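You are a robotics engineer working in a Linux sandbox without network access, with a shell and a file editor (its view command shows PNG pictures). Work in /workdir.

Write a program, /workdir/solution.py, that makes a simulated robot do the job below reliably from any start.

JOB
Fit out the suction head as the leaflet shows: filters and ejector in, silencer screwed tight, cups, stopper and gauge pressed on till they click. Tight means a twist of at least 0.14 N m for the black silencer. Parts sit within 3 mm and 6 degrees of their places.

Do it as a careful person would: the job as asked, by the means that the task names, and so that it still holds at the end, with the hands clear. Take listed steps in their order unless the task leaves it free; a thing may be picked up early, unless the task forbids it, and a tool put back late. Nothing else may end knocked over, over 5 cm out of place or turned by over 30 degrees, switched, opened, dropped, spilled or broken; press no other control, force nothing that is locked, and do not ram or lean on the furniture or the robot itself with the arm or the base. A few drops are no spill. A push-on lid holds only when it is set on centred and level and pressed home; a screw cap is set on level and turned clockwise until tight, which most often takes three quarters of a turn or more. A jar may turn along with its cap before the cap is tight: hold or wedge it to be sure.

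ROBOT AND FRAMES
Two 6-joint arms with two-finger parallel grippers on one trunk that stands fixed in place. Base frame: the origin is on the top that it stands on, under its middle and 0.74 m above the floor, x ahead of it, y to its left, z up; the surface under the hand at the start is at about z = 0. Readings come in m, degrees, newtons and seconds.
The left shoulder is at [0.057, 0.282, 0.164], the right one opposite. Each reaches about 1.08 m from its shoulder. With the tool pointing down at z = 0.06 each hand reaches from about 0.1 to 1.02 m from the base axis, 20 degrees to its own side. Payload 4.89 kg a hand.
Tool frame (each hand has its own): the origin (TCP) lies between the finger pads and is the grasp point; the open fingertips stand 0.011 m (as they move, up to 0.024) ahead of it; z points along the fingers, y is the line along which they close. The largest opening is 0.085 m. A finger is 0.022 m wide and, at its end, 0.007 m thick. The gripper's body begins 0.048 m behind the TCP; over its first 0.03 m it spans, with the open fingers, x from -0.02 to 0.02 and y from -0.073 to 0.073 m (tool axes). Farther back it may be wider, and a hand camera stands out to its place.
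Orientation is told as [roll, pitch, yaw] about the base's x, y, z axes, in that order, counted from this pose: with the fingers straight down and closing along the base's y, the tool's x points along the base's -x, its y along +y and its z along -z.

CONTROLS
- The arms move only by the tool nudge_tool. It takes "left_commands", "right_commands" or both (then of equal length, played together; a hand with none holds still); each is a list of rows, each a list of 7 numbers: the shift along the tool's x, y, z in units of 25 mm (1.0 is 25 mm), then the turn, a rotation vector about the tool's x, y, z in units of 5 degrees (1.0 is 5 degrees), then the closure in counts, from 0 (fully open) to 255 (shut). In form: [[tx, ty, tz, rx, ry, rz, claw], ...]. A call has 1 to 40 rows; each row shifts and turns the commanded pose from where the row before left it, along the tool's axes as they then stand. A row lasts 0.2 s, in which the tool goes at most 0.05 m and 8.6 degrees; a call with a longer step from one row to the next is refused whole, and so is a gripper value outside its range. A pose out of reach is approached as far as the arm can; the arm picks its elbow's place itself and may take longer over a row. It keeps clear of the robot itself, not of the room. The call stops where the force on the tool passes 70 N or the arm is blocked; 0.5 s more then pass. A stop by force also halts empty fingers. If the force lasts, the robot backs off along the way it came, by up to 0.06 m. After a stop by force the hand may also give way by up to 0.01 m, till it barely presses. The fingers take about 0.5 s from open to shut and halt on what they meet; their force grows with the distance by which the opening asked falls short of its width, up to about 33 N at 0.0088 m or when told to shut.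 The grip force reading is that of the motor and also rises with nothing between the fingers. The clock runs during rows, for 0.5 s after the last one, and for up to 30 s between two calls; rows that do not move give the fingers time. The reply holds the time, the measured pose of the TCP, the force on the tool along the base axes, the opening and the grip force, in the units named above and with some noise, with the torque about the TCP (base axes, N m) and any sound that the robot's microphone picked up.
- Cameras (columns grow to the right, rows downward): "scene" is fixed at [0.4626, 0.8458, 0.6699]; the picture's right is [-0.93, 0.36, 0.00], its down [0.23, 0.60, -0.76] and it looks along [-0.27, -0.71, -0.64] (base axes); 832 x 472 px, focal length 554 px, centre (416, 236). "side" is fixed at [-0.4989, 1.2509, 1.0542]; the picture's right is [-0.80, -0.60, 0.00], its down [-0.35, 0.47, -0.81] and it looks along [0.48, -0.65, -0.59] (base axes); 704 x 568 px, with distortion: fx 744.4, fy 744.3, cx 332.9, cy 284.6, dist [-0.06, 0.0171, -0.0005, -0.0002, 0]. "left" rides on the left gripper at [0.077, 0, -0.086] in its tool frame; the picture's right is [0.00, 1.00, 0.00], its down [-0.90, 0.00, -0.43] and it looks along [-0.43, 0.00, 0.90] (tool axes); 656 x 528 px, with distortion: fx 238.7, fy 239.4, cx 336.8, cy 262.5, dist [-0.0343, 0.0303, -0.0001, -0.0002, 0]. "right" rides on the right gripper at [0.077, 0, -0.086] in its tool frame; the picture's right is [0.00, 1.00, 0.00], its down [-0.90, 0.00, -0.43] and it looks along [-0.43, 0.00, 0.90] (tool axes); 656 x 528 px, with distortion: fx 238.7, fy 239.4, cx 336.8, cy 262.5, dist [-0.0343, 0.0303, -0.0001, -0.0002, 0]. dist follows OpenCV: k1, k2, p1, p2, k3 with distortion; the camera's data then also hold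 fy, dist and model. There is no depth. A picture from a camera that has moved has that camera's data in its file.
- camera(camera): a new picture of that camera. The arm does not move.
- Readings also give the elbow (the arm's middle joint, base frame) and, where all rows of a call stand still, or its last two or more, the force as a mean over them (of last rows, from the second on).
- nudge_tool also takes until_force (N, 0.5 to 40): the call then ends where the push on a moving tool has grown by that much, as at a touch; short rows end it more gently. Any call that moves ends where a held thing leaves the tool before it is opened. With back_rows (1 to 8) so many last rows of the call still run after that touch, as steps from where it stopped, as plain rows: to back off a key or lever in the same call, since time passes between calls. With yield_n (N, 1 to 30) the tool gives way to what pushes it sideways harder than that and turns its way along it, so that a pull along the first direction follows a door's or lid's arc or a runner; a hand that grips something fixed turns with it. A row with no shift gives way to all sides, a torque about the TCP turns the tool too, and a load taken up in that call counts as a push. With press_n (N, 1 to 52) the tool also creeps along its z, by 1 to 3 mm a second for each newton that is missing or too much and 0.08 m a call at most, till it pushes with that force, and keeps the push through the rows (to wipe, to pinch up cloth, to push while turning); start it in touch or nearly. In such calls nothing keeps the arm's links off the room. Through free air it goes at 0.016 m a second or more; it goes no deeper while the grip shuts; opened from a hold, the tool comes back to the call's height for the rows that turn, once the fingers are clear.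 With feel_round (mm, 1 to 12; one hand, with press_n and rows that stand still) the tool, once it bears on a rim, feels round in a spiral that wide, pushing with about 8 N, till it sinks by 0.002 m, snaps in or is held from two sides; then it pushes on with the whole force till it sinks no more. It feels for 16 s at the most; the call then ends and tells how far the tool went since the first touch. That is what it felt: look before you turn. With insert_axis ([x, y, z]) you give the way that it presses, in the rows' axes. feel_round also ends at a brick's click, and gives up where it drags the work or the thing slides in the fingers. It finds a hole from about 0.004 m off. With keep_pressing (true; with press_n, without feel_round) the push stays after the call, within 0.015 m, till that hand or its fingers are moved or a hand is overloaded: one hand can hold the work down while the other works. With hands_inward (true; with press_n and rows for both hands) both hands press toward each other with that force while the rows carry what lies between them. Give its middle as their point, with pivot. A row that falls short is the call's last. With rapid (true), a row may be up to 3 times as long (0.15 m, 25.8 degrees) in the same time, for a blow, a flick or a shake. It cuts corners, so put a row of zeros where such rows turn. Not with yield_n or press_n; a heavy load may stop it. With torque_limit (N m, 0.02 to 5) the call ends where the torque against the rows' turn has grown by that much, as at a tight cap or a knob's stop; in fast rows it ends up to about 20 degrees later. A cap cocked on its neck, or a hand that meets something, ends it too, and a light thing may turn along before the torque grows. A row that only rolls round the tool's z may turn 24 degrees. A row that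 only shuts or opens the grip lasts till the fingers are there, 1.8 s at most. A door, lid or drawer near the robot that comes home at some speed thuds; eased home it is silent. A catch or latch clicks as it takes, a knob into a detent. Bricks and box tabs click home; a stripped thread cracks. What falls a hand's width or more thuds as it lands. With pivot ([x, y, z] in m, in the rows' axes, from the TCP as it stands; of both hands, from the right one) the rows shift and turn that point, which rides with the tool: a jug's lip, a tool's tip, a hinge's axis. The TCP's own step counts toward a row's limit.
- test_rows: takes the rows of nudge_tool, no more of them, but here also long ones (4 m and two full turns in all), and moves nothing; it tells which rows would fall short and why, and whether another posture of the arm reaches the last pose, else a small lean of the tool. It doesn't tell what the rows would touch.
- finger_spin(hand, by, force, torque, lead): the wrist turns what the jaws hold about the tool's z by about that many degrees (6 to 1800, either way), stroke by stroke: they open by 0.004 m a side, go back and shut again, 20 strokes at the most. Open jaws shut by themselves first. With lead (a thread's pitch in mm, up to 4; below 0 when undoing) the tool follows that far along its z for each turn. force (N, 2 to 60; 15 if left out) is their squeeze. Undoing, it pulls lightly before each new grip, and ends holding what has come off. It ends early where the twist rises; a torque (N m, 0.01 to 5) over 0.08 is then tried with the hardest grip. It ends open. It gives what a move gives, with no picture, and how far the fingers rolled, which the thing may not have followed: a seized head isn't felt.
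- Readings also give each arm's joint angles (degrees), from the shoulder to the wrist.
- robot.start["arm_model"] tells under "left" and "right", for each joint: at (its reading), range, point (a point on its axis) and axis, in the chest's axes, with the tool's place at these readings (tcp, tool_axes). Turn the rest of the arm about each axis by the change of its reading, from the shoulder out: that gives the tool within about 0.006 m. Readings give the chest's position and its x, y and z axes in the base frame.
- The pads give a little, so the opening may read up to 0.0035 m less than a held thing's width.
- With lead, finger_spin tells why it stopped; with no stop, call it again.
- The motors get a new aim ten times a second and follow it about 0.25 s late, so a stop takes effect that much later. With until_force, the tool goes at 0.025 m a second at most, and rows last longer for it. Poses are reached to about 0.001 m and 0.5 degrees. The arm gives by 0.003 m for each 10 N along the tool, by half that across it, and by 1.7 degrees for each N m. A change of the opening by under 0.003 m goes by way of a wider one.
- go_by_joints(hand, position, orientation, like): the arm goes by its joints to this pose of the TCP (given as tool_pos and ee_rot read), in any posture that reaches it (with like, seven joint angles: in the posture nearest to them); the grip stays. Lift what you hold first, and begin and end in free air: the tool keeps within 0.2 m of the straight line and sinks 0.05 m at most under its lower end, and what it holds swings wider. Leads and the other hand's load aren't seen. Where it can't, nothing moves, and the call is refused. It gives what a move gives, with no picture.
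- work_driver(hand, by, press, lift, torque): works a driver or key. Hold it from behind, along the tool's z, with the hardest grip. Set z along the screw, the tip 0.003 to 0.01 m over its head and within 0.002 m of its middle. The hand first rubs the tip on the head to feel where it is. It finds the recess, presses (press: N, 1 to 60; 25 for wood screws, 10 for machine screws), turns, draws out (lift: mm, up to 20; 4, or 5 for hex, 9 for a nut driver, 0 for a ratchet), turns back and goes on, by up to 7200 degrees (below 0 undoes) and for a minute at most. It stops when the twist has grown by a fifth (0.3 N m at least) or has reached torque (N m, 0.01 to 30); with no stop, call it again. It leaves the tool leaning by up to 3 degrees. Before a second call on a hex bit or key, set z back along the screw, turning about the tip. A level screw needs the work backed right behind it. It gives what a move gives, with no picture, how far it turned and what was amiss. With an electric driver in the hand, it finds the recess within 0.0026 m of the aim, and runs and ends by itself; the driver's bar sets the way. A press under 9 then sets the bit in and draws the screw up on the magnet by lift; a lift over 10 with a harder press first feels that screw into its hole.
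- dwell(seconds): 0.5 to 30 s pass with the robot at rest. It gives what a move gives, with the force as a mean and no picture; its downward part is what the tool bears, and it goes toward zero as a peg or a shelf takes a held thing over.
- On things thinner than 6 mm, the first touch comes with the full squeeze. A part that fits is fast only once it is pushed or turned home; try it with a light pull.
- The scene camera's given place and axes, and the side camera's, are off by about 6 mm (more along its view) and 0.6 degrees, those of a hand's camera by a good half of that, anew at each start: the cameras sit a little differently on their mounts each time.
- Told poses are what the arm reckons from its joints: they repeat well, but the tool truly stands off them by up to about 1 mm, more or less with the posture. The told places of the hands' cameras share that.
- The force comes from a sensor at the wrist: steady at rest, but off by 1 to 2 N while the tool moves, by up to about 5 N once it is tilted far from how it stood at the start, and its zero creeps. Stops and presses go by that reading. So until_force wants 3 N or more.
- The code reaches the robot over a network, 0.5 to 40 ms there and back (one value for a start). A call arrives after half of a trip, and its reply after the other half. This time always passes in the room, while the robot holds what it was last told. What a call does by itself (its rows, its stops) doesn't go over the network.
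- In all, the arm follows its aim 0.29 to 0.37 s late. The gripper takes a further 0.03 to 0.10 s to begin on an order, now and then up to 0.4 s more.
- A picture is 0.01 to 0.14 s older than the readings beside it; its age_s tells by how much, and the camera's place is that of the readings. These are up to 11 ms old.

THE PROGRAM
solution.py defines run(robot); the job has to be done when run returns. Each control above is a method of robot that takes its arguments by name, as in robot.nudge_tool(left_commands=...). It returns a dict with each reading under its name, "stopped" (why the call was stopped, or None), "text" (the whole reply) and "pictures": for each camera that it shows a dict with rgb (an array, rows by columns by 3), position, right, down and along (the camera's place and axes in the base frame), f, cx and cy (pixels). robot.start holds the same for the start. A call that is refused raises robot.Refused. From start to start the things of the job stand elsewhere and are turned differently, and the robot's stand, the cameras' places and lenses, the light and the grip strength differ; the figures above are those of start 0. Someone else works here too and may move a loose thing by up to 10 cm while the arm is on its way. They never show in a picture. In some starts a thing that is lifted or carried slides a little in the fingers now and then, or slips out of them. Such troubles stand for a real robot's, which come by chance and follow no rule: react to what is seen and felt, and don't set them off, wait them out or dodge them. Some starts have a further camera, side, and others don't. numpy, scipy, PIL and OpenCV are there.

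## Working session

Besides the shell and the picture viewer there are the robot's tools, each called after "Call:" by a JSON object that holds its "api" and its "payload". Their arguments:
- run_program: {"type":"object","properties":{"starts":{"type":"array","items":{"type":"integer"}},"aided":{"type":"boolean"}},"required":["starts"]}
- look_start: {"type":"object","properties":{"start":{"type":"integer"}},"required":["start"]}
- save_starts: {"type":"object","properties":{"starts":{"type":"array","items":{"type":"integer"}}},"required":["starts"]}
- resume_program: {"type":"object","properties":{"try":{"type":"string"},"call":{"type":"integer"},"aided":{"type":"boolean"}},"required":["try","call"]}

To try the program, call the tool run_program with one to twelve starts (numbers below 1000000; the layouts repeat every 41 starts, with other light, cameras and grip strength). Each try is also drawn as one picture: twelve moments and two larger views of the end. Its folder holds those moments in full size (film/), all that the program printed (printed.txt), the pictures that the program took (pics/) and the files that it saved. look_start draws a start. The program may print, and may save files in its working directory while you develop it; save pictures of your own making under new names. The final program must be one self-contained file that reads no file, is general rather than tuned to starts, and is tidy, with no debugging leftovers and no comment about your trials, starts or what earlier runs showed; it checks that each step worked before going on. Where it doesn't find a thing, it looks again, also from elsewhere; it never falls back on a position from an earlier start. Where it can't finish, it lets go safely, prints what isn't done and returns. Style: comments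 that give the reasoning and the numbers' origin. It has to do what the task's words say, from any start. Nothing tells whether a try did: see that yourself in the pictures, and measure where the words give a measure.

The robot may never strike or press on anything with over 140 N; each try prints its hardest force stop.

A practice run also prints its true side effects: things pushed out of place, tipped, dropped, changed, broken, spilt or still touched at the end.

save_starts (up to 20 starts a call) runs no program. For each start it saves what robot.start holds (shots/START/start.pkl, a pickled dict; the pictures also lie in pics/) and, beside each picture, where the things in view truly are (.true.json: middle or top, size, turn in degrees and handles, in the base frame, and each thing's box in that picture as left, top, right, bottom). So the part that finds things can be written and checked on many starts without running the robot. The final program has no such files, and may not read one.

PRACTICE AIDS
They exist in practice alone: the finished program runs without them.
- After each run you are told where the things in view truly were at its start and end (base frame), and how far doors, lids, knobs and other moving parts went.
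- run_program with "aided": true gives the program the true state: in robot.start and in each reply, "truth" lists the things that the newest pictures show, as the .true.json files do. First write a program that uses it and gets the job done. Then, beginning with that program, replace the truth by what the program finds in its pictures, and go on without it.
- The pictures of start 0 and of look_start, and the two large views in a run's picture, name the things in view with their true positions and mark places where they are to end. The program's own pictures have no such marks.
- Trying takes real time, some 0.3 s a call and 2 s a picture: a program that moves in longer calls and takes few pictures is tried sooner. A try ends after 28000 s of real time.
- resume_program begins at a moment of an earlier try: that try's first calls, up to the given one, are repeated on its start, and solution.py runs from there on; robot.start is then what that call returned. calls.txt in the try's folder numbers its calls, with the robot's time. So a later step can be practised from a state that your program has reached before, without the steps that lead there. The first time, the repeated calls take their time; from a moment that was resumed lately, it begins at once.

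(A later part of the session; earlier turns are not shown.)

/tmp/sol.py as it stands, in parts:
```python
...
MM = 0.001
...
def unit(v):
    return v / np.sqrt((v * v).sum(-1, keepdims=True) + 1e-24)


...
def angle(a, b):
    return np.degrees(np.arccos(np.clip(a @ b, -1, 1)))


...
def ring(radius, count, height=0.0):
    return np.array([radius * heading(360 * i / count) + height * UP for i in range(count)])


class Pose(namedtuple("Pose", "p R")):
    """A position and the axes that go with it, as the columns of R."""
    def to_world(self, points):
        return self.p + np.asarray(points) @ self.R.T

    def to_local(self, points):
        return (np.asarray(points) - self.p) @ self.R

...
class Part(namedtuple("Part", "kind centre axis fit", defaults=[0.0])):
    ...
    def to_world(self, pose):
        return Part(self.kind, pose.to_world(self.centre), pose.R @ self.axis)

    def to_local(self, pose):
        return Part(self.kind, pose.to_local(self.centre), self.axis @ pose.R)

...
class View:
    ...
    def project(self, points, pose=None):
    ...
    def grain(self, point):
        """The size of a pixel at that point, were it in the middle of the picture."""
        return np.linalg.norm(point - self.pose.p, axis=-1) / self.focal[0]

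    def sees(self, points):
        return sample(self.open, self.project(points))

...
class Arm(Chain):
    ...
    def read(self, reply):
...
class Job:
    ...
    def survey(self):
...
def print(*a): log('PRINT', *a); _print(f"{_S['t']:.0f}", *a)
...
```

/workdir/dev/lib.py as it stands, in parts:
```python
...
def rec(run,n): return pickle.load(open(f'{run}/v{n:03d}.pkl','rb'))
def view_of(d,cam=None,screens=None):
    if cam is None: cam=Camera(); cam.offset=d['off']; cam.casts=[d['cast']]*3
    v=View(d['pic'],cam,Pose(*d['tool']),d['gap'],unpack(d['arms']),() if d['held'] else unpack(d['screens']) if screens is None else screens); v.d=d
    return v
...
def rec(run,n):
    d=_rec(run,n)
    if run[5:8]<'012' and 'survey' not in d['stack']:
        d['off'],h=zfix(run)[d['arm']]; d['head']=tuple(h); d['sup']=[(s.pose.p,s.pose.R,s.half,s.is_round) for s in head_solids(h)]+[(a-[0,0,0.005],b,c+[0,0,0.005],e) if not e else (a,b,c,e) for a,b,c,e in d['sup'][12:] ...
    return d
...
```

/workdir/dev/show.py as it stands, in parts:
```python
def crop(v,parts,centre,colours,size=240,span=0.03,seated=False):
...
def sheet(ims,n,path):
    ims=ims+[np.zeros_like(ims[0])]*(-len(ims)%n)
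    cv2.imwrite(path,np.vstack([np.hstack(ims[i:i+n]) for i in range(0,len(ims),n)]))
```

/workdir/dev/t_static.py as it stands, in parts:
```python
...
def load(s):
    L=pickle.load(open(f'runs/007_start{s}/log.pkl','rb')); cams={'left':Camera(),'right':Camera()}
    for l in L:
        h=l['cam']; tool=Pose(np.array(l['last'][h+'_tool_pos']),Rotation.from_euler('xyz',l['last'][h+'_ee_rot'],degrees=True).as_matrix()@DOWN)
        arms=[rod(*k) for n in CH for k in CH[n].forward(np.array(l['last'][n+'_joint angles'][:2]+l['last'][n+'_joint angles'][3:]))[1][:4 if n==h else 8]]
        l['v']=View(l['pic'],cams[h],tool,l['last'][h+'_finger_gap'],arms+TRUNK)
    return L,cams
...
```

```bash
cd /workdir && cat dev/layer.py dev/build.sh dev/lib.py dev/t_plan.py dev/lg.sh dev/ed.py; ls dev runs
```

```text
# ======================= development layer (never in the final program) =======================
import pickle, sys, time, traceback
MODE = '@@MODE@@'.split()
_LOG = open('log.txt', 'w', buffering=1)
_NAME = {'white filter': FILTER, 'small suction cup': SMALL_CUP, 'large suction cup': LARGE_CUP, 'green ejector cartridge': EJECTOR,
         'black silencer': SILENCER, 'red stopper': STOPPER, 'vacuum gauge': GAUGE}
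_S = dict(t=0, n=0, truth=[], cpu=time.process_time(), calls=0)
def mm(v): return '(' + ','.join(f'{x * 1000:.1f}' for x in v) + ')'
def log(*a): _LOG.write(f"{_S['t']:.1f} " + ' '.join(map(str, a)) + '\n')
def desc(p): return f"{p.kind.name} {mm(p.centre)} T{angle(p.axis, UP):.0f} h{np.degrees(np.arctan2(p.axis[1], p.axis[0])):.0f} f{p.fit:.2f}"
def err(p):
    c = [(np.linalg.norm(p.centre - t['centre']), i) for i, t in enumerate(_S['truth'] or []) if _NAME.get(t['name']) is p.kind]
    if not c: return 'notruth'
    t = _S['truth'][min(c)[1]]
    return f"err{mm(p.centre - t['centre'])} trueT{t['tilt']}"
def pack(S): return [(x.pose.p, x.pose.R, x.half, x.is_round) for x in S]
def packp(p): return (p.kind.name, p.centre, p.axis, p.fit)
class Proxy:
    def __init__(s, r): s.r, s.start, s.Refused = r, r.start, r.Refused
    def __getattr__(s, name):
        def call(**k):
            cpu = time.process_time() - _S['cpu']
            r = getattr(s.r, name)(**k); _S['cpu'] = time.process_time(); _S['calls'] += 1
            _S['t'] = r.get('t', _S['t'])
            who = '<'.join(f.name for f in reversed(traceback.extract_stack(limit=7)[:-1]) if f.name not in ('follow', 'glide', 'wrapped', 'attempt', 'work'))
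            if name == 'camera': _S['truth'], _S['pic'] = r.get('truth'), r['pictures'][k['camera']]; log(f"  #{_S['calls']} camera {_S['n']}"); return r
            if name == 'test_rows':
                if any('fall short' in x for x in r): log('  TEST', r['text'][:300].replace('\n', ' | '))
                return r
            h = k.get('hand') or ('left' if 'left_commands' in k else 'right')
            extra = {a: b for a, b in r.items() if not a.startswith(('left_', 'right_', 'chest', 'stopped')) and 'allow a turn' not in a
                     and a not in ('text', 'pictures', 't', 'truth', 'stops so far')}
            log(f"  #{_S['calls']} {who} {h[0]} n{len(k.get(h + '_commands', []))}", {a: b for a, b in k.items() if 'commands' not in a and a not in ('hand', 'insert_axis')} or '',
                mm(r[h + '_tool_pos']), r[h + '_ee_rot'], 'F', r[h + '_wrist_force'], f"gap{r[h + '_finger_gap'] * 1000:.1f}",
                (r['stopped'] or '')[:110], extra or '', f'cpu{cpu:.1f}' if cpu > 1 else '')
            return r
        return call
def after(cls, name, fn):
    old = getattr(cls, name)
    def wrapped(*a, **k):
        out = old(*a, **k); fn(out, *a, **k); return out
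    setattr(cls, name, wrapped)
def _save(view, job, arm):
    b = job.bench; stack = [f.name for f in traceback.extract_stack(limit=9) if f.name != 'wrapped']
    pickle.dump(dict(pic=_S['pic'], arm=arm.name, tool=tuple(arm.pose), gap=arm.gap, arms=pack(view.arms), screens=pack(b.screens), sup=pack(b.supports),
                     off=arm.camera.offset, cast=np.median(arm.camera.casts, 0), truth=_S['truth'], stack=stack, t=_S['t'], held=arm.held and packp(arm.held),
                     head=arm.head and tuple(arm.head), fitted=[(k.name, p) for k, p in b.fitted]), open(f"v{_S['n']:03d}.pkl", 'wb'))
    _S['n'] += 1
after(Job, 'picture', _save)
def _surveyed(_, job):
    b = job.bench
    for a in job.arms: log('CAL', a.name, mm(a.head.p), f'{np.degrees(a.head.R[1, 0]):.2f}', mm(a.camera.offset[:3]), np.round(np.degrees(a.camera.offset[3:]), 2))
    for p in b.loose: log('SEEN', desc(p))
    pickle.dump(dict(head=tuple(b.head), screens=pack(b.screens), sup=pack(b.supports), loose=[packp(p) for p in b.loose],
                     off={a.name: a.camera.offset for a in job.arms}), open('survey.pkl', 'wb'))
    if 'survey' in MODE: raise Stuck('survey only')
after(Job, 'survey', _surveyed)
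after(Job, 'candidate', lambda p, job, kind: log('CAND', desc(p)))
after(Job, 'inspect', lambda p, job, kind: log('INSP', desc(p), err(p)))
def _planned(p, b, part, arms):
    if p is None: return log('PLAN none')
    log(f"PLAN {p.arm.name} cost{p.cost:.1f} lean{np.degrees(np.arctan2(p.hold.axis[0], -p.hold.axis[2])):.0f} hold{mm(p.hold.centre)} play{p.play * 1000:.0f}",
        'goal', desc(p.goal) if isinstance(p.goal, Part) else p.goal)
after(Bench, 'plan', _planned)
_hold = Job.check_hold
def check_hold(job, arm):
    was = arm.held; _hold(job, arm); now = arm.held; seen = _S.get('rated')
    if was.kind.width < 0.014:
        job.picture(arm); return log('HOLD', was.kind.name, 'was', err(was.to_world(arm.pose)), f'T{angle(was.to_world(arm.pose).axis, UP):.0f}', f'gap{arm.gap * 1000:.1f}')
    log('HOLD', now.kind.name, 'TAKEN' if now is not was else 'kept', f'f{seen.fit:.2f}', 'was', err(was.to_world(arm.pose)), f'T{angle(was.to_world(arm.pose).axis, UP):.0f}',
        'seen', err(seen).split()[0], f'T{angle(seen.axis, UP):.0f}', f'gap{arm.gap * 1000:.1f}')
Job.check_hold = check_hold
_rated = Outlines.rated
def rated(o, part):
    out = _rated(o, part)
    if sys._getframe(1).f_code.co_name in ('seated', 'check_hold'): _S['rated'] = out
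    return out
Outlines.rated = rated
after(Job, 'sits', lambda ok, job, views, kind, port: log('SITS', ok, port, len(views), desc(_S['rated']), 'vs seat', mm(_S['rated'].centre - job.bench.seat(kind, port, job.active.head).centre),
      'seat', err(job.bench.seat(kind, port, job.active.head))))
_print = print
def print(*a): log('PRINT', *a); _print(f"{_S['t']:.0f}", *a)
_run = run
def run(robot):
    try: _run(Proxy(robot))
    except Exception:
        log(traceback.format_exc()); raise
    log('END cpu', round(time.process_time()))
#!/bin/bash
# build.sh [dev [mode words]]: concatenate the sections; with "dev", append the logging layer
cd /workdir; cat src/[a-z]_*.py > /tmp/sol.py
if [ "$1" = dev ]; then shift; sed "s/@@MODE@@/$*/" dev/layer.py >> /tmp/sol.py; fi
python -m py_compile /tmp/sol.py && cp /tmp/sol.py solution.py
import sys,glob,pickle,time,os,re
exec(''.join(open(f).read() for f in sorted(glob.glob('/workdir/src/[a-z]_*.py'))))
exec(open('/workdir/dev/show.py').read())
NAME={'white filter':FILTER,'small suction cup':SMALL_CUP,'large suction cup':LARGE_CUP,'green ejector cartridge':EJECTOR,'black silencer':SILENCER,'red stopper':STOPPER,'vacuum gauge':GAUGE}
KN={k.name:k for k in KINDS}
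def unpack(S): return [Solid(Pose(a,b),c,d) for a,b,c,d in S]
def unp(p): return Part(KN[p[0]],*p[1:])
def mm(v): return '(' + ','.join(f'{x * 1000:.1f}' for x in v) + ')'
def desc(p): return f"{p.kind.name} {mm(p.centre)} T{angle(p.axis, UP):.0f} h{np.degrees(np.arctan2(p.axis[1], p.axis[0])):.0f} f{p.fit:.2f}"
def rec(run,n): return pickle.load(open(f'{run}/v{n:03d}.pkl','rb'))
def view_of(d,cam=None,screens=None):
    if cam is None: cam=Camera(); cam.offset=d['off']; cam.casts=[d['cast']]*3
    v=View(d['pic'],cam,Pose(*d['tool']),d['gap'],unpack(d['arms']),() if d['held'] else unpack(d['screens']) if screens is None else screens); v.d=d
    return v
def survey_views(run):
    S=pickle.load(open(run+'/survey.pkl','rb')); cams={h:Camera() for h in S['off']}; V=[]; scr=unpack(S['screens'])
    for h in cams: cams[h].offset=S['off'][h]
    for n in range(100):
        if not os.path.exists(f'{run}/v{n:03d}.pkl'): break
        d=pickle.load(open(f'{run}/v{n:03d}.pkl','rb'))
        if 'survey' not in d['stack']: break
        V.append(view_of(d,cams[d['arm']],scr))
    T=list({(t['name'],tuple(t['centre'])):t for v in V for t in v.d['truth'] or [] if t['name'] in NAME}.values())
    return S,V,T
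def report(parts,T,tol=3.5,fmin=0.3):
    out=[]; used=set(); good=[]
    for t in T:
        c=[(np.linalg.norm(p.centre-t['centre']),i) for i,p in enumerate(parts) if p.kind is NAME[t['name']]]
        if not c or min(c)[0]>0.02: out.append(f"MISSED {NAME[t['name']].name} {t['centre']} T{t['tilt']}"); continue
        i=min(c)[1]; used.add(i); p=parts[i]; e=(p.centre-t['centre'])*1000
        if np.linalg.norm(e)>tol or p.fit<fmin or abs(angle(p.axis,UP)-t['tilt'])>9: out.append(f"{p.kind.name[:5]} {e[0]:.0f},{e[1]:.0f},{e[2]:.0f} f{p.fit:.2f} T{angle(p.axis,UP):.0f}/{t['tilt']}")
        else: good.append([*e,p.fit])
    out+=[f"FALSE {p.kind.name[:5]} {np.round(p.centre*1000).astype(int)} f{p.fit:.2f}" for i,p in enumerate(parts) if i not in used and p.fit>0.25]
    g=np.array(good).reshape(-1,4)
    return (f"{len(g)} ok mean {np.round(g.mean(0),1)}; " if len(g) else '')+'; '.join(out)
def draw(im,v,solids,col):
    for s in solids:
        half=s.corner
        if s.is_round: lines=[s.pose.to_world(ring(half[0],17,half[2]))]
        else:
            C=grid([-1,1],[-1,1],[-1,1]); lines=[s.pose.to_world((a+(b-a)*np.linspace(0,1,30)[:,None])*half) for a in C for b in C if (a!=b).sum()==1 and (b>=a).all()]
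        for P in lines:
            P=P[P[:,2]>-0.003]
            if len(P)>1: cv2.polylines(im,[np.clip(v.project(P)*16,-30000,30000).astype(np.int32)],False,col,1,cv2.LINE_AA,4)
_ZFIX={}
def zfix(run):
    "runs before 012 were calibrated on older bore heights: calibrate them again"
    if run not in _ZFIX:
        S,V,T=_survey_views(run); _ZFIX[run]={}
        for arm in ('left','right'):
            C=[v for v in V if v.d['arm']==arm and 'calibrate' in v.d['stack']]; h=calibrate(C[0].camera,C,Pose(*S['head'])); _ZFIX[run][arm]=(C[0].camera.offset,h)
    return _ZFIX[run]
_rec,_survey_views=rec,survey_views
def rec(run,n):
    d=_rec(run,n)
    if run[5:8]<'012' and 'survey' not in d['stack']:
        d['off'],h=zfix(run)[d['arm']]; d['head']=tuple(h); d['sup']=[(s.pose.p,s.pose.R,s.half,s.is_round) for s in head_solids(h)]+[(a-[0,0,0.005],b,c+[0,0,0.005],e) if not e else (a,b,c,e) for a,b,c,e in d['sup'][12:]]
    return d
def survey_views(run):
    S,V,T=_survey_views(run)
    if run[5:8]<'012':
        for v in V: v.camera.offset=zfix(run)[v.d['arm']][0]
        for v in V: v.aim(unpack(S['screens']))
    return S,V,T
"plan every part of the given layouts from the truth, with the furniture of a surveyed run"
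exec(open('dev/lib.py').read())
class R: start=pickle.load(open('shots/6/start.pkl','rb'))
def truth_parts(T,loose):
    out=[]
    for t in T:
        k=NAME[t['name']]; c=np.array(t['centre']); axis=UP
        if t['tilt']>3:
            near=min([p for p in loose if p.kind is k],key=lambda p:np.linalg.norm(p.centre-c)); h=np.degrees(np.arctan2(near.axis[1],near.axis[0]))
            axis=heading(h)*np.sin(np.radians(t['tilt']))+UP*np.cos(np.radians(t['tilt']))
        out.append(Part(k,c,axis,1.0))
    return out
for run in sys.argv[1:]:
    S=pickle.load(open(run+'/survey.pkl','rb')); T={}
    for n in range(24):
        for t in rec(run,n)['truth']: T[t['name'],tuple(t['centre'])]=t
    j=Job(R); b=j.bench; b.head=Pose(*S['head']); b.screens=unpack(S['screens']); b.supports=unpack(S['sup'])
    b.loose=truth_parts([t for t in T.values() if t['name'] in NAME],[unp(p) for p in S['loose']]); o=[]; t00=time.time()
    for kind,ports in STEPS:
        for p in sorted([p for p in b.loose if p.kind is kind],key=lambda p:p.axis[2]):
            t0=time.time(); plan=b.plan(p,dict.fromkeys(j.arms,0)); dt=time.time()-t0
            view=any(b.viewpoints(a,p.centre,CLOSE,DOWN) for a in j.arms)
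            if plan is None or plan.cost>7 or isinstance(plan.goal,Part) or dt>6 or not view:
                o.append(f"{kind.name[:5]} {np.round(p.centre[:2]*1000).astype(int)} T{angle(p.axis,UP):.0f} {dt:.0f}s "+('' if view else 'NOVIEW ')+('NONE' if plan is None else f"{plan.arm.name[0]} c{plan.cost:.1f} lean{np.degrees(np.arctan2(plan.hold.axis[0],-plan.hold.axis[2])):.0f}"+(f' via T{angle(plan.goal.axis,UP):.0f}' if isinstance(plan.goal,Part) else '')))
            port=plan.goal if plan and not isinstance(plan.goal,Part) else b.open_ports(kind)[0]
            b.forget(p); b.fitted[kind,port]=b.seat(kind,port,b.head)
    print(run[5:],f'{time.time()-t00:.0f}s','; '.join(o),flush=True)
#!/bin/bash
# lg.sh run t0 t1 [v]: the log between two times; v adds the robot calls
awk -v a=$2 -v b=$3 '$1>=a && $1<=b' $1/log.txt | grep -v -E "SEEN|camera [0-9]" | { if [ "$4" = v ]; then grep -v "travel<"; else grep -v -E "^[0-9.]+   #"; fi; } | sed -e "s/the force on the tool changed by as much as was asked.*/TOUCH/" -e 's/stopped in row \([0-9]*\) ([a-z]* hand):/row\1/' -e 's/<fit_one//' | cut -c1-${W:-210}
def sub(path,a,b,n=1):
    s=open(path).read(); assert s.count(a)>=1,(path,a[:70]); open(path,'w').write(s.replace(a,b,n))
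def between(path,a,b,new):
    s=open(path).read(); i=s.index(a); j=s.index(b,i+1) if b else len(s); open(path,'w').write(s[:i]+new+s[j:])
A,B,C,D,E,F=['/workdir/src/'+x+'.py' for x in 'a_model b_vision c_arm d_plan e_bench f_job'.split()]
dev:
at.py
build.sh
closeups.py
crops.py
e1.py
e2.py
e3.py
e4.py
e5.py
e6.py
e7.py
ed.py
idx.py
kin0.py
layer.py
lg.sh
lib.py
lib0.py
lib1.py
list.py
mont.py
ov.py
ovh.py
pv.py
raw.py
sheet.py
show.py
t1.py
t2.py
t3.py
t4.py
t_bias.py
t_close.py
t_head.py
t_hold.py
t_hold2.py
t_lie.py
t_mem.py
t_parts.py
t_plan.py
t_poses.py
t_prof.py
t_profile.py
t_static.py
t_survey.py
vis0.py

runs:
003_start0
004_start0
005_start0
006_start0
007_start11
007_start12
007_start15
007_start3
007_start4
007_start9
008_start0
009_start0
009_start6
010_start0
011_start0
011_start6
012_start0
012_start11
012_start15
012_start3
012_start6
012_start9
013_start12
013_start15
013_start17
013_start3
013_start4
013_start8
013_start9
014_start15
015_start15
```

```bash
cd /workdir && export OMP_NUM_THREADS=1 && cat dev/pv.py dev/show.py && python dev/pv.py runs/013_start3:223:-130:12 runs/013_start12:277:-114:16 runs/013_start15:213:35:12 runs/013_start17:383:-322:25
```

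```text
"pv.py run:x:y:z ...: the nearest pictures of a point from different sides"
exec(open('/workdir/dev/lib.py').read())
ims=[]; N=int(os.environ.get('N',4)); span=float(os.environ.get('S',0.07))
for a in sys.argv[1:]:
    run,x,y,z,*rng=a.split(':'); c=np.array([x,y,z],float)/1000; L=[]
    for n in range(*(map(int,rng) if rng else (0,120))):
        if not os.path.exists(f'runs/{run}/v{n:03d}.pkl'): break
        d=rec('runs/'+run,n); p=np.array(d['pic']['position'])
        if not d['held'] and unit(c-p)@d['pic']['along']>0.6: L.append((np.linalg.norm(c-p),n,unit(c-p)))
    took=[]
    for dist,n,way in sorted(L,key=lambda l:l[0]):
        if len(took)<N and all(angle(way,w)>22 for _,w in took):
            v=view_of(rec('runs/'+run,n))
            if v.sees(c[None])[0]>0.5: took.append((n,way)); ims.append(crop(v,[],c,[],size=280,span=span))
    ims+=[np.zeros((280,280,3),np.uint8)]*(N-len(took)); print(a,[n for n,_ in took])
sheet(ims,N,'/tmp/a.png')
def crop(v,parts,centre,colours,size=240,span=0.03,seated=False):
    "picture round centre with the outline points (red) and each part's silhouette"
    c=v.project(centre); r=span/v.grain(centre); k=size/(2*r)
    M=np.array([[k,0,size/2-k*c[0]],[0,k,size/2-k*c[1]]])
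    im=cv2.warpAffine(np.clip(v.rgb[...,::-1]*(130/np.exp(np.median(v.logs()[...,1]-v.light))),0,255).astype(np.uint8),M,(size,size),flags=cv2.INTER_CUBIC)
    px=(grid(np.arange(size),np.arange(size))[:,::-1]-M[:,2])/k; rays=v.rays(px)
    for p,col in zip(parts,[(0,255,0),(255,255,0),(255,0,255)]):
        if p is None: continue
        for face in p.kind.faces(seated).values():
            m=(face.miss(p.centre[None],p.axis[None],v.pose.p[None],rays)[0]<0).reshape(size,size).astype(np.uint8)
            im[(m-cv2.erode(m,np.ones((3,3),np.uint8)))>0]=col
    for colour in colours:
        rays,_=v.outline(colour)
        for q in v.project(v.pose.p+rays)*k+M[:,2]:
            if 0<=q[0]<size and 0<=q[1]<size: cv2.circle(im,tuple(q.astype(int)),1,(0,0,255),-1)
    return im
def sheet(ims,n,path):
    ims=ims+[np.zeros_like(ims[0])]*(-len(ims)%n)
    cv2.imwrite(path,np.vstack([np.hstack(ims[i:i+n]) for i in range(0,len(ims),n)]))
runs/013_start3:223:-130:12 []
runs/013_start12:277:-114:16 []
runs/013_start15:213:35:12 []
runs/013_start17:383:-322:25 []
```

View /workdir/start0/pics/000_scene.png

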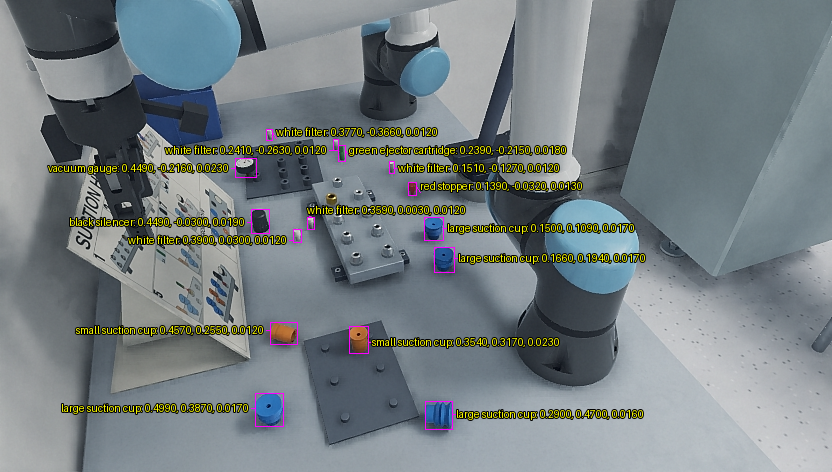

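```bash
cd /workdir && export OMP_NUM_THREADS=1 && python dev/pv.py 013_start3:223:-130:12 013_start12:277:-114:16 013_start15:213:35:12 013_start17:383:-322:25
```

```text
013_start3:223:-130:12 [43, 44, 114, 80]
013_start12:277:-114:16 [108, 104, 107, 32]
013_start15:213:35:12 [34, 35, 72, 76]
013_start17:383:-322:25 [30, 111, 112, 36]
```

View /tmp/a.png

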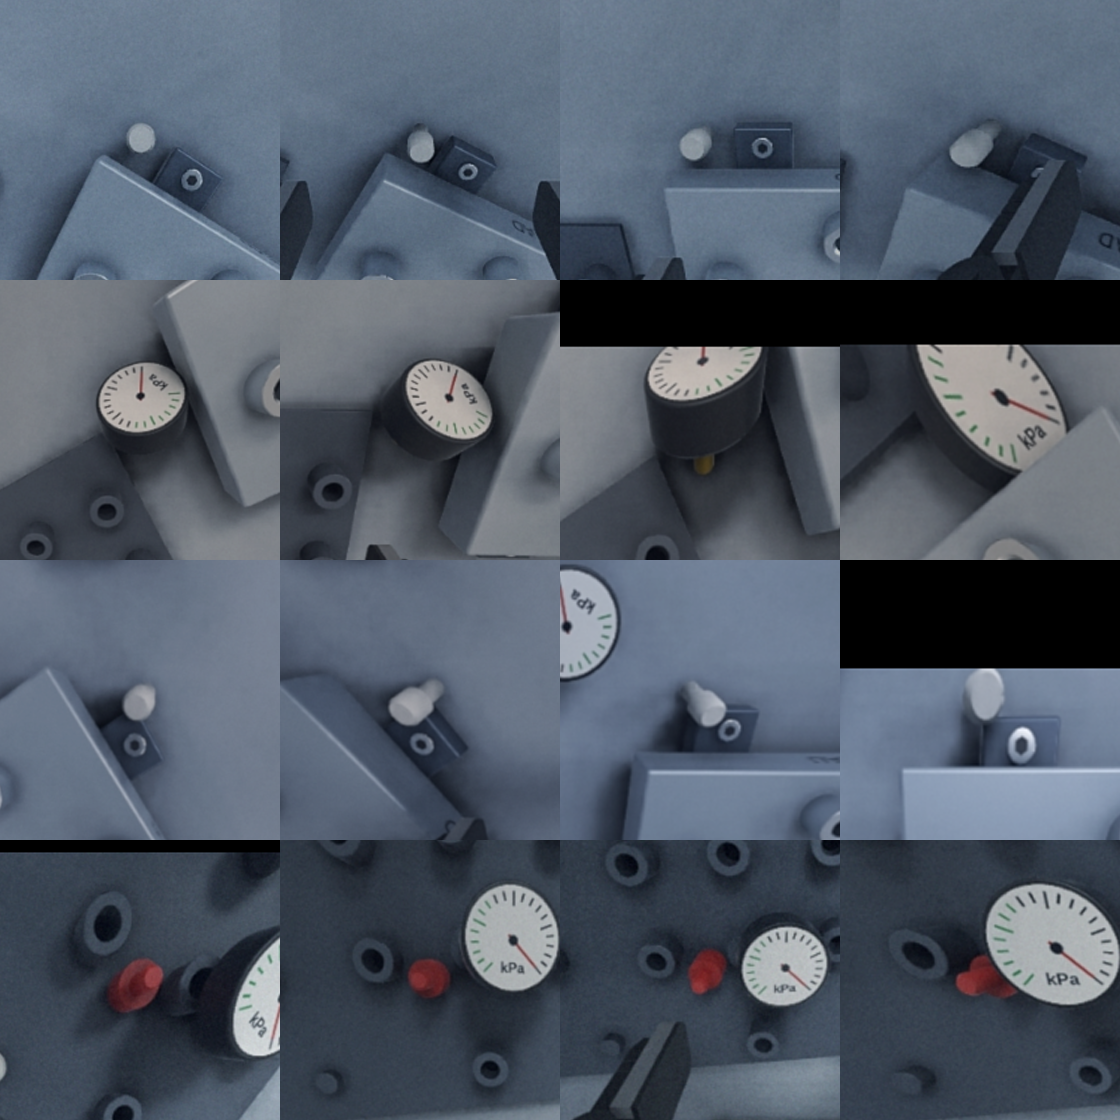

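```bash
cd /workdir && export OMP_NUM_THREADS=1 && cat > dev/t_clamp.py <<'EOF'
exec(open('/workdir/dev/lib.py').read())
ims=[]
for run,ns,yy,sx in (('runs/013_start15',(34,35,72,76),-96,-1),('runs/013_start3',(43,44,114,80),-96,-1)):
  for n in ns:
    d=rec(run,n); v=view_of(d); head=Pose(*d['head'])
    c=head.to_world([sx*0.062,yy*MM,0.012]); size=400; span=0.035
    im=crop(v,[],c,[],size=size,span=span); cc=v.project(c); r=span/v.grain(c); k=size/(2*r)
    def ln(P,col):
        q=(v.project(head.to_world(np.array(P)*MM))-cc)*k+size/2
        cv2.polylines(im,[(q*16).astype(np.int32)],True,col,1,cv2.LINE_AA,4)
    H=float(os.environ.get('H',14)); W=float(os.environ.get('W',14)); L=float(os.environ.get('L',73)); Y0=float(os.environ.get('Y0',-96))
    for z,col in ((0,(255,0,0)),(H,(0,255,0))):
        ln([(sx*48,Y0-W,z),(sx*L,Y0-W,z),(sx*L,Y0+W,z),(sx*48,Y0+W,z)],col)
    BX=float(os.environ.get('BX',61)); BH=float(os.environ.get('BH',19))
    ln(ring(5,24,BH)+[sx*BX,Y0,0],(0,0,255))
    ln([(sx*48,-138,35),(sx*48,-60,35),(sx*48,-60,0),(sx*48,-138,0)],(0,255,255))
    ims.append(im)
sheet(ims,4,'/tmp/a.png')
EOF
python dev/t_clamp.py
```

```text
(no output)
```

View /tmp/a.png

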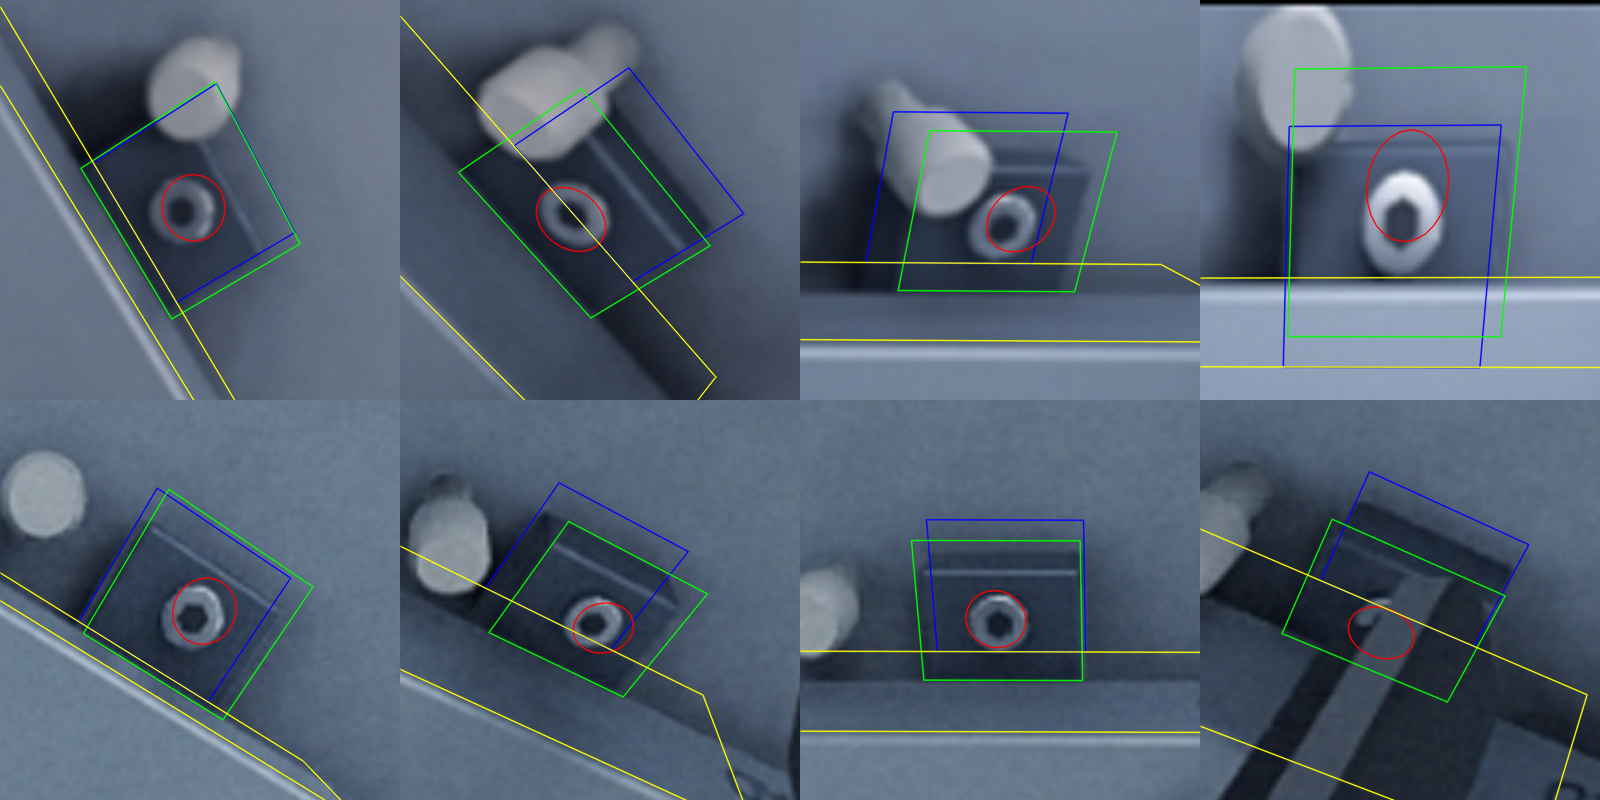

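```bash
cd /workdir && export OMP_NUM_THREADS=1 && sed -i 's/(sx\*48,-138,35),(sx\*48,-60,35),(sx\*48,-60,0),(sx\*48,-138,0)/(sx*PW,-138,35),(sx*PW,-60,35),(sx*PW,-60,0),(sx*PW,-138,0)/; s/^ims=\[\]/ims=[]; PW=float(os.environ.get("PW",48))/' dev/t_clamp.py && H=13 W=13.5 L=68.5 BX=58.5 BH=17 PW=47 Y0=-96.5 python dev/t_clamp.py
```

```text
(no output)
```

View /tmp/a.png

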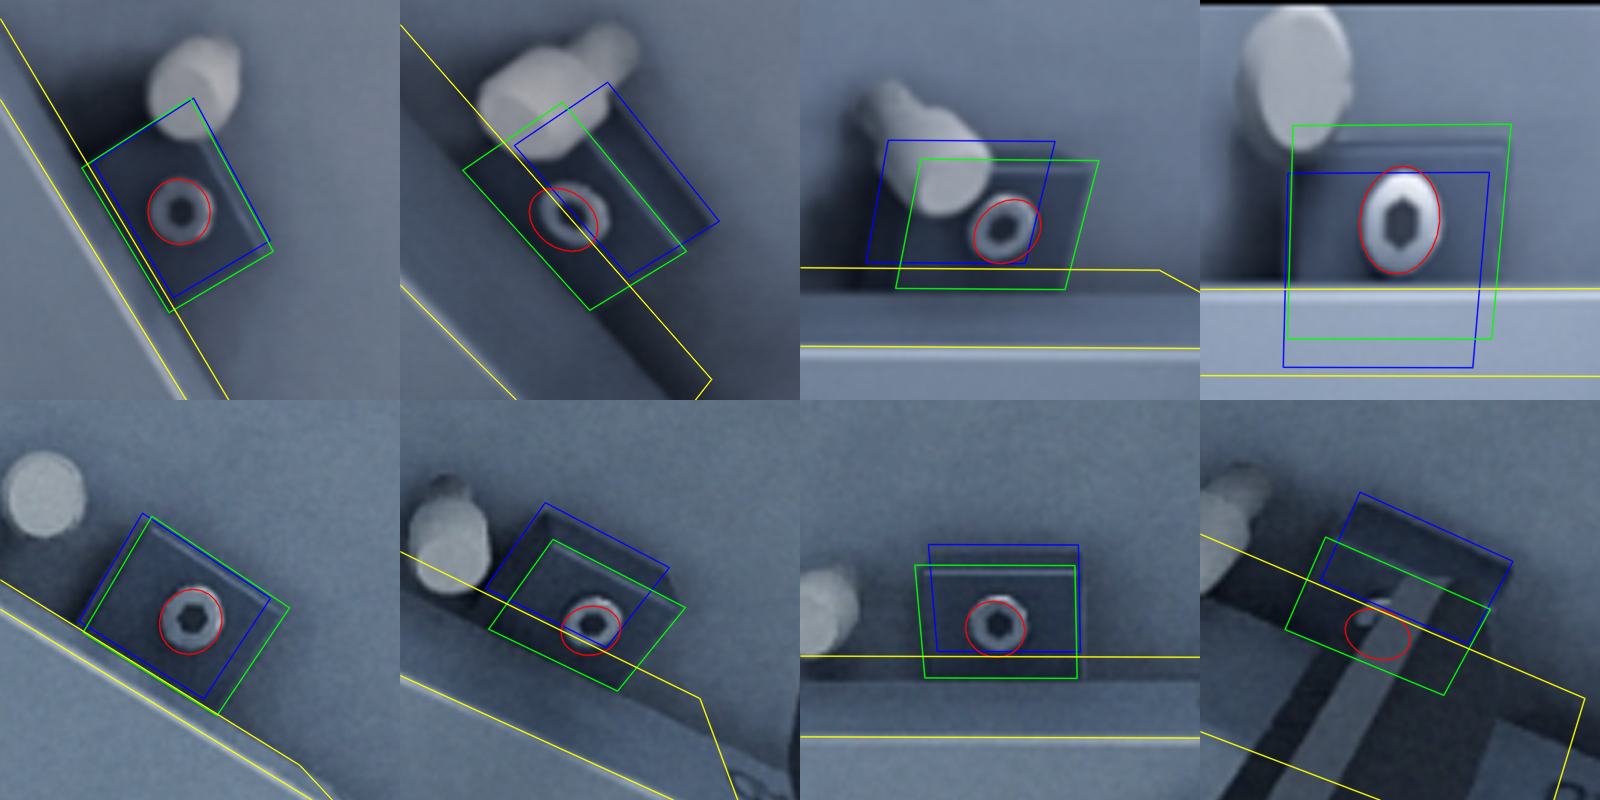

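```bash
cd /workdir && export OMP_NUM_THREADS=1 && cat > dev/t_clamp.py <<'EOF'
exec(open('/workdir/dev/lib.py').read())
ims=[]; run='runs/013_start8'
D=[(n,rec(run,n)) for n in range(10,90)]
S=pickle.load(open(run+'/survey.pkl','rb'))
for (px,py) in ((58,-105),(58,112),(-58,112),(-58,-105)):
  L=[]
  for n,d in D:
    if d['held']: continue
    head=Pose(*(d['head'] or S['head'])); c=head.to_world([px*MM,py*MM,0.012]); p=np.array(d['pic']['position'])
    if unit(c-p)@d['pic']['along']>0.7 and head.to_local(p)[0]*np.sign(px)>0.05: L.append((np.linalg.norm(c-p),n,d,unit(c-p)))
  took=[]
  for _,n,d,way in sorted(L,key=lambda l:l[0]):
    if len(took)>=3 or any(angle(way,w)<20 for w in took): continue
    d['off']=S['off'][d['arm']]
    v=view_of(d); head=Pose(*(d['head'] or S['head'])); c=head.to_world([px*MM,py*MM,0.012])
    if v.sees(c[None])[0]<0.5: continue
    took.append(way); size=400; span=0.055
    im=crop(v,[],c,[],size=size,span=span); cc=v.project(c); r=span/v.grain(c); k=size/(2*r)
    def ln(P,col):
        q=(v.project(head.to_world(np.array(P)*MM))-cc)*k+size/2
        cv2.polylines(im,[(q*16).astype(np.int32)],True,col,1,cv2.LINE_AA,4)
    sx=np.sign(px); Y0=-96.5 if py<0 else 103.5; H=12; W=13.5; Lx=68; E=-137.5 if py<0 else 144.5
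    for z,col in ((0,(255,0,0)),(H,(0,255,0))): ln([(sx*46,Y0-W,z),(sx*Lx,Y0-W,z),(sx*Lx,Y0+W,z),(sx*46,Y0+W,z)],col)
    ln(ring(5,24,15.5)+[sx*58.5,Y0,0],(0,0,255))
    ln([(sx*46,E,35),(sx*46,0,35),(sx*46,0,0),(sx*46,E,0)],(0,255,255)); ln([(46,E,35),(-46,E,35),(-46,E,0),(46,E,0)],(0,255,255))
    ims.append(im)
  ims+=[np.zeros((400,400,3),np.uint8)]*(3-len(took))
sheet(ims,3,'/tmp/a.png')
EOF
python dev/t_clamp.py
```

```text
(no output)
```

View /tmp/a.png

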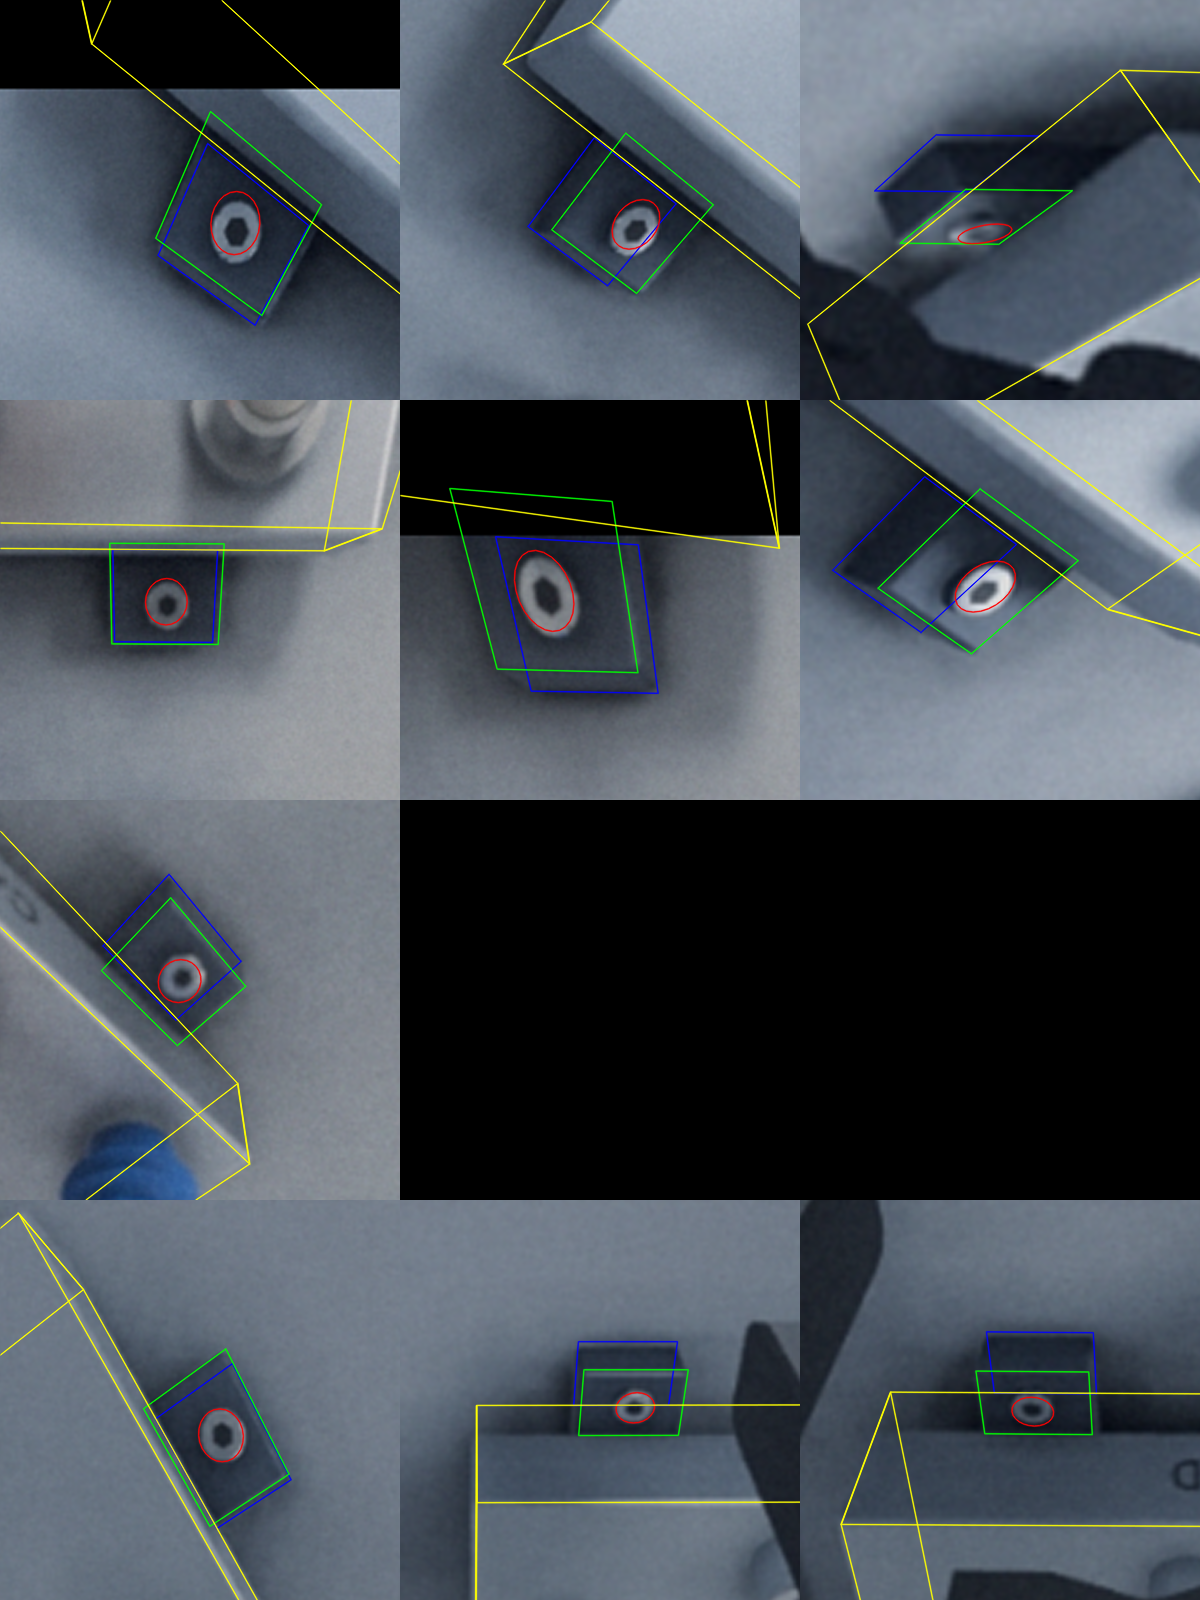

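```bash
cd /workdir && ls shots | tr '\n' ' '; ls shots/3/pics; python - <<'EOF'
import json,glob
for n in (3,12):
    T={}
    for f in glob.glob(f'shots/{n}/pics/*.true.json'):
        for t in json.load(open(f))['things']: T[t['name'],tuple(t.get('centre',t.get('top',())))]=t
    for t in T.values():
        print({k:v for k,v in t.items() if k not in ('box','label')})
    print()
EOF
```

```text
0 1 10 11 12 13 14 15 16 17 18 19 2 20 21 22 23 24 25 26 27 28 29 3 30 4 5 6 7 8 9 000_left.json
000_left.png
000_left.true.json
000_right.json
000_right.png
000_right.true.json
000_scene.json
000_scene.png
000_scene.true.json
000_side.json
000_side.png
000_side.true.json
{'name': 'white filter', 'centre': [0.223, -0.13, 0.012], 'size': [0.012, 0.012, 0.024], 'yaw': -86.0, 'tilt': 0, 'foot_top_z': [0.0, 0.025]}
{'name': 'white filter', 'centre': [0.109, -0.053, 0.012], 'size': [0.012, 0.012, 0.024], 'yaw': 156.0, 'tilt': 0, 'foot_top_z': [0.0, 0.025]}
{'name': 'white filter', 'centre': [0.477, -0.291, 0.012], 'size': [0.012, 0.012, 0.024], 'yaw': -158.0, 'tilt': 0, 'foot_top_z': [0.0, 0.025]}
{'name': 'white filter', 'centre': [0.138, -0.304, 0.012], 'size': [0.012, 0.012, 0.024], 'yaw': 87.0, 'tilt': 0, 'foot_top_z': [0.0, 0.025]}
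{'name': 'white filter', 'centre': [0.442, -0.429, 0.012], 'size': [0.012, 0.012, 0.024], 'yaw': 141.0, 'tilt': 0, 'foot_top_z': [0.0, 0.025]}
{'name': 'white filter', 'centre': [0.351, -0.033, 0.012], 'size': [0.012, 0.012, 0.024], 'yaw': -170.0, 'tilt': 0, 'foot_top_z': [0.0, 0.025]}
{'name': 'green ejector cartridge', 'centre': [0.456, -0.18, 0.005], 'size': [0.011, 0.011, 0.036], 'yaw': 99.0, 'tilt': 90, 'foot_top_z': [-0.002, 0.013]}
{'name': 'large suction cup', 'centre': [0.569, 0.248, 0.017], 'size': [0.035, 0.035, 0.033], 'yaw': 164.0, 'tilt': 0, 'foot_top_z': [0.0, 0.033]}
{'name': 'small suction cup', 'centre': [0.487, 0.322, 0.017], 'size': [0.027, 0.027, 0.033], 'yaw': -77.0, 'tilt': 0, 'foot_top_z': [0.0, 0.033]}
{'name': 'large suction cup', 'centre': [0.175, 0.099, 0.017], 'size': [0.035, 0.035, 0.033], 'yaw': -12.0, 'tilt': 0, 'foot_top_z': [0.0, 0.033]}
{'name': 'large suction cup', 'centre': [0.217, 0.174, 0.017], 'size': [0.035, 0.035, 0.033], 'yaw': -142.0, 'tilt': 0, 'foot_top_z': [0.0, 0.033]}
{'name': 'small suction cup', 'centre': [0.207, 0.354, 0.017], 'size': [0.027, 0.027, 0.033], 'yaw': -66.0, 'tilt': 0, 'foot_top_z': [0.0, 0.033]}
{'name': 'large suction cup', 'centre': [0.326, 0.16, 0.017], 'size': [0.035, 0.035, 0.033], 'yaw': 8.0, 'tilt': 0, 'foot_top_z': [0.0, 0.033]}
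{'name': 'black silencer', 'centre': [0.427, 0.037, 0.019], 'size': [0.029, 0.029, 0.038], 'yaw': 115.0, 'tilt': 0, 'foot_top_z': [0.0, 0.038]}
{'name': 'red stopper', 'centre': [0.297, -0.421, 0.013], 'size': [0.016, 0.016, 0.026], 'yaw': 93.0, 'tilt': 0, 'foot_top_z': [0.0, 0.026]}
{'name': 'vacuum gauge', 'centre': [0.391, -0.114, 0.017], 'size': [0.04, 0.04, 0.033], 'yaw': -35.0, 'tilt': 0, 'foot_top_z': [0.0, 0.033]}

{'name': 'white filter', 'centre': [0.243, -0.341, 0.012], 'size': [0.012, 0.012, 0.024], 'yaw': -37.0, 'tilt': 0, 'foot_top_z': [0.0, 0.025]}
{'name': 'white filter', 'centre': [0.363, 0.009, 0.012], 'size': [0.012, 0.012, 0.024], 'yaw': 9.0, 'tilt': 0, 'foot_top_z': [0.0, 0.025]}
{'name': 'white filter', 'centre': [0.357, -0.281, 0.018], 'size': [0.012, 0.012, 0.024], 'yaw': -51.0, 'tilt': 0, 'foot_top_z': [0.006, 0.031]}
{'name': 'white filter', 'centre': [0.399, -0.002, 0.012], 'size': [0.012, 0.012, 0.024], 'yaw': -87.0, 'tilt': 0, 'foot_top_z': [0.0, 0.025]}
{'name': 'white filter', 'centre': [0.21, -0.304, 0.012], 'size': [0.012, 0.012, 0.024], 'yaw': -25.0, 'tilt': 0, 'foot_top_z': [0.0, 0.025]}
{'name': 'white filter', 'centre': [0.38, 0.062, 0.012], 'size': [0.012, 0.012, 0.024], 'yaw': -99.0, 'tilt': 0, 'foot_top_z': [0.0, 0.025]}
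{'name': 'green ejector cartridge', 'centre': [0.42, 0.079, 0.018], 'size': [0.011, 0.011, 0.036], 'yaw': 7.0, 'tilt': 0, 'foot_top_z': [0.0, 0.036]}
{'name': 'large suction cup', 'centre': [0.45, 0.013, 0.017], 'size': [0.035, 0.035, 0.033], 'yaw': 81.0, 'tilt': 0, 'foot_top_z': [0.0, 0.033]}
{'name': 'small suction cup', 'centre': [0.36, 0.493, 0.017], 'size': [0.027, 0.027, 0.033], 'yaw': -23.0, 'tilt': 0, 'foot_top_z': [0.0, 0.033]}
{'name': 'large suction cup', 'centre': [0.181, 0.297, 0.017], 'size': [0.035, 0.035, 0.033], 'yaw': -32.0, 'tilt': 0, 'foot_top_z': [0.0, 0.033]}
{'name': 'large suction cup', 'centre': [0.471, 0.433, 0.017], 'size': [0.035, 0.035, 0.033], 'yaw': -31.0, 'tilt': 0, 'foot_top_z': [0.0, 0.033]}
{'name': 'small suction cup', 'centre': [0.459, 0.18, 0.017], 'size': [0.027, 0.027, 0.033], 'yaw': -156.0, 'tilt': 0, 'foot_top_z': [0.0, 0.033]}
{'name': 'large suction cup', 'centre': [0.251, 0.292, 0.017], 'size': [0.035, 0.035, 0.033], 'yaw': 62.0, 'tilt': 0, 'foot_top_z': [0.0, 0.033]}
{'name': 'black silencer', 'centre': [0.489, -0.221, 0.019], 'size': [0.029, 0.029, 0.038], 'yaw': -11.0, 'tilt': 0, 'foot_top_z': [0.0, 0.038]}
{'name': 'red stopper', 'centre': [0.421, -0.394, 0.013], 'size': [0.016, 0.016, 0.026], 'yaw': -164.0, 'tilt': 0, 'foot_top_z': [0.0, 0.026]}
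{'name': 'vacuum gauge', 'centre': [0.277, -0.114, 0.013], 'size': [0.04, 0.04, 0.033], 'yaw': -156.0, 'tilt': 47, 'foot_top_z': [-0.017, 0.044]}
```

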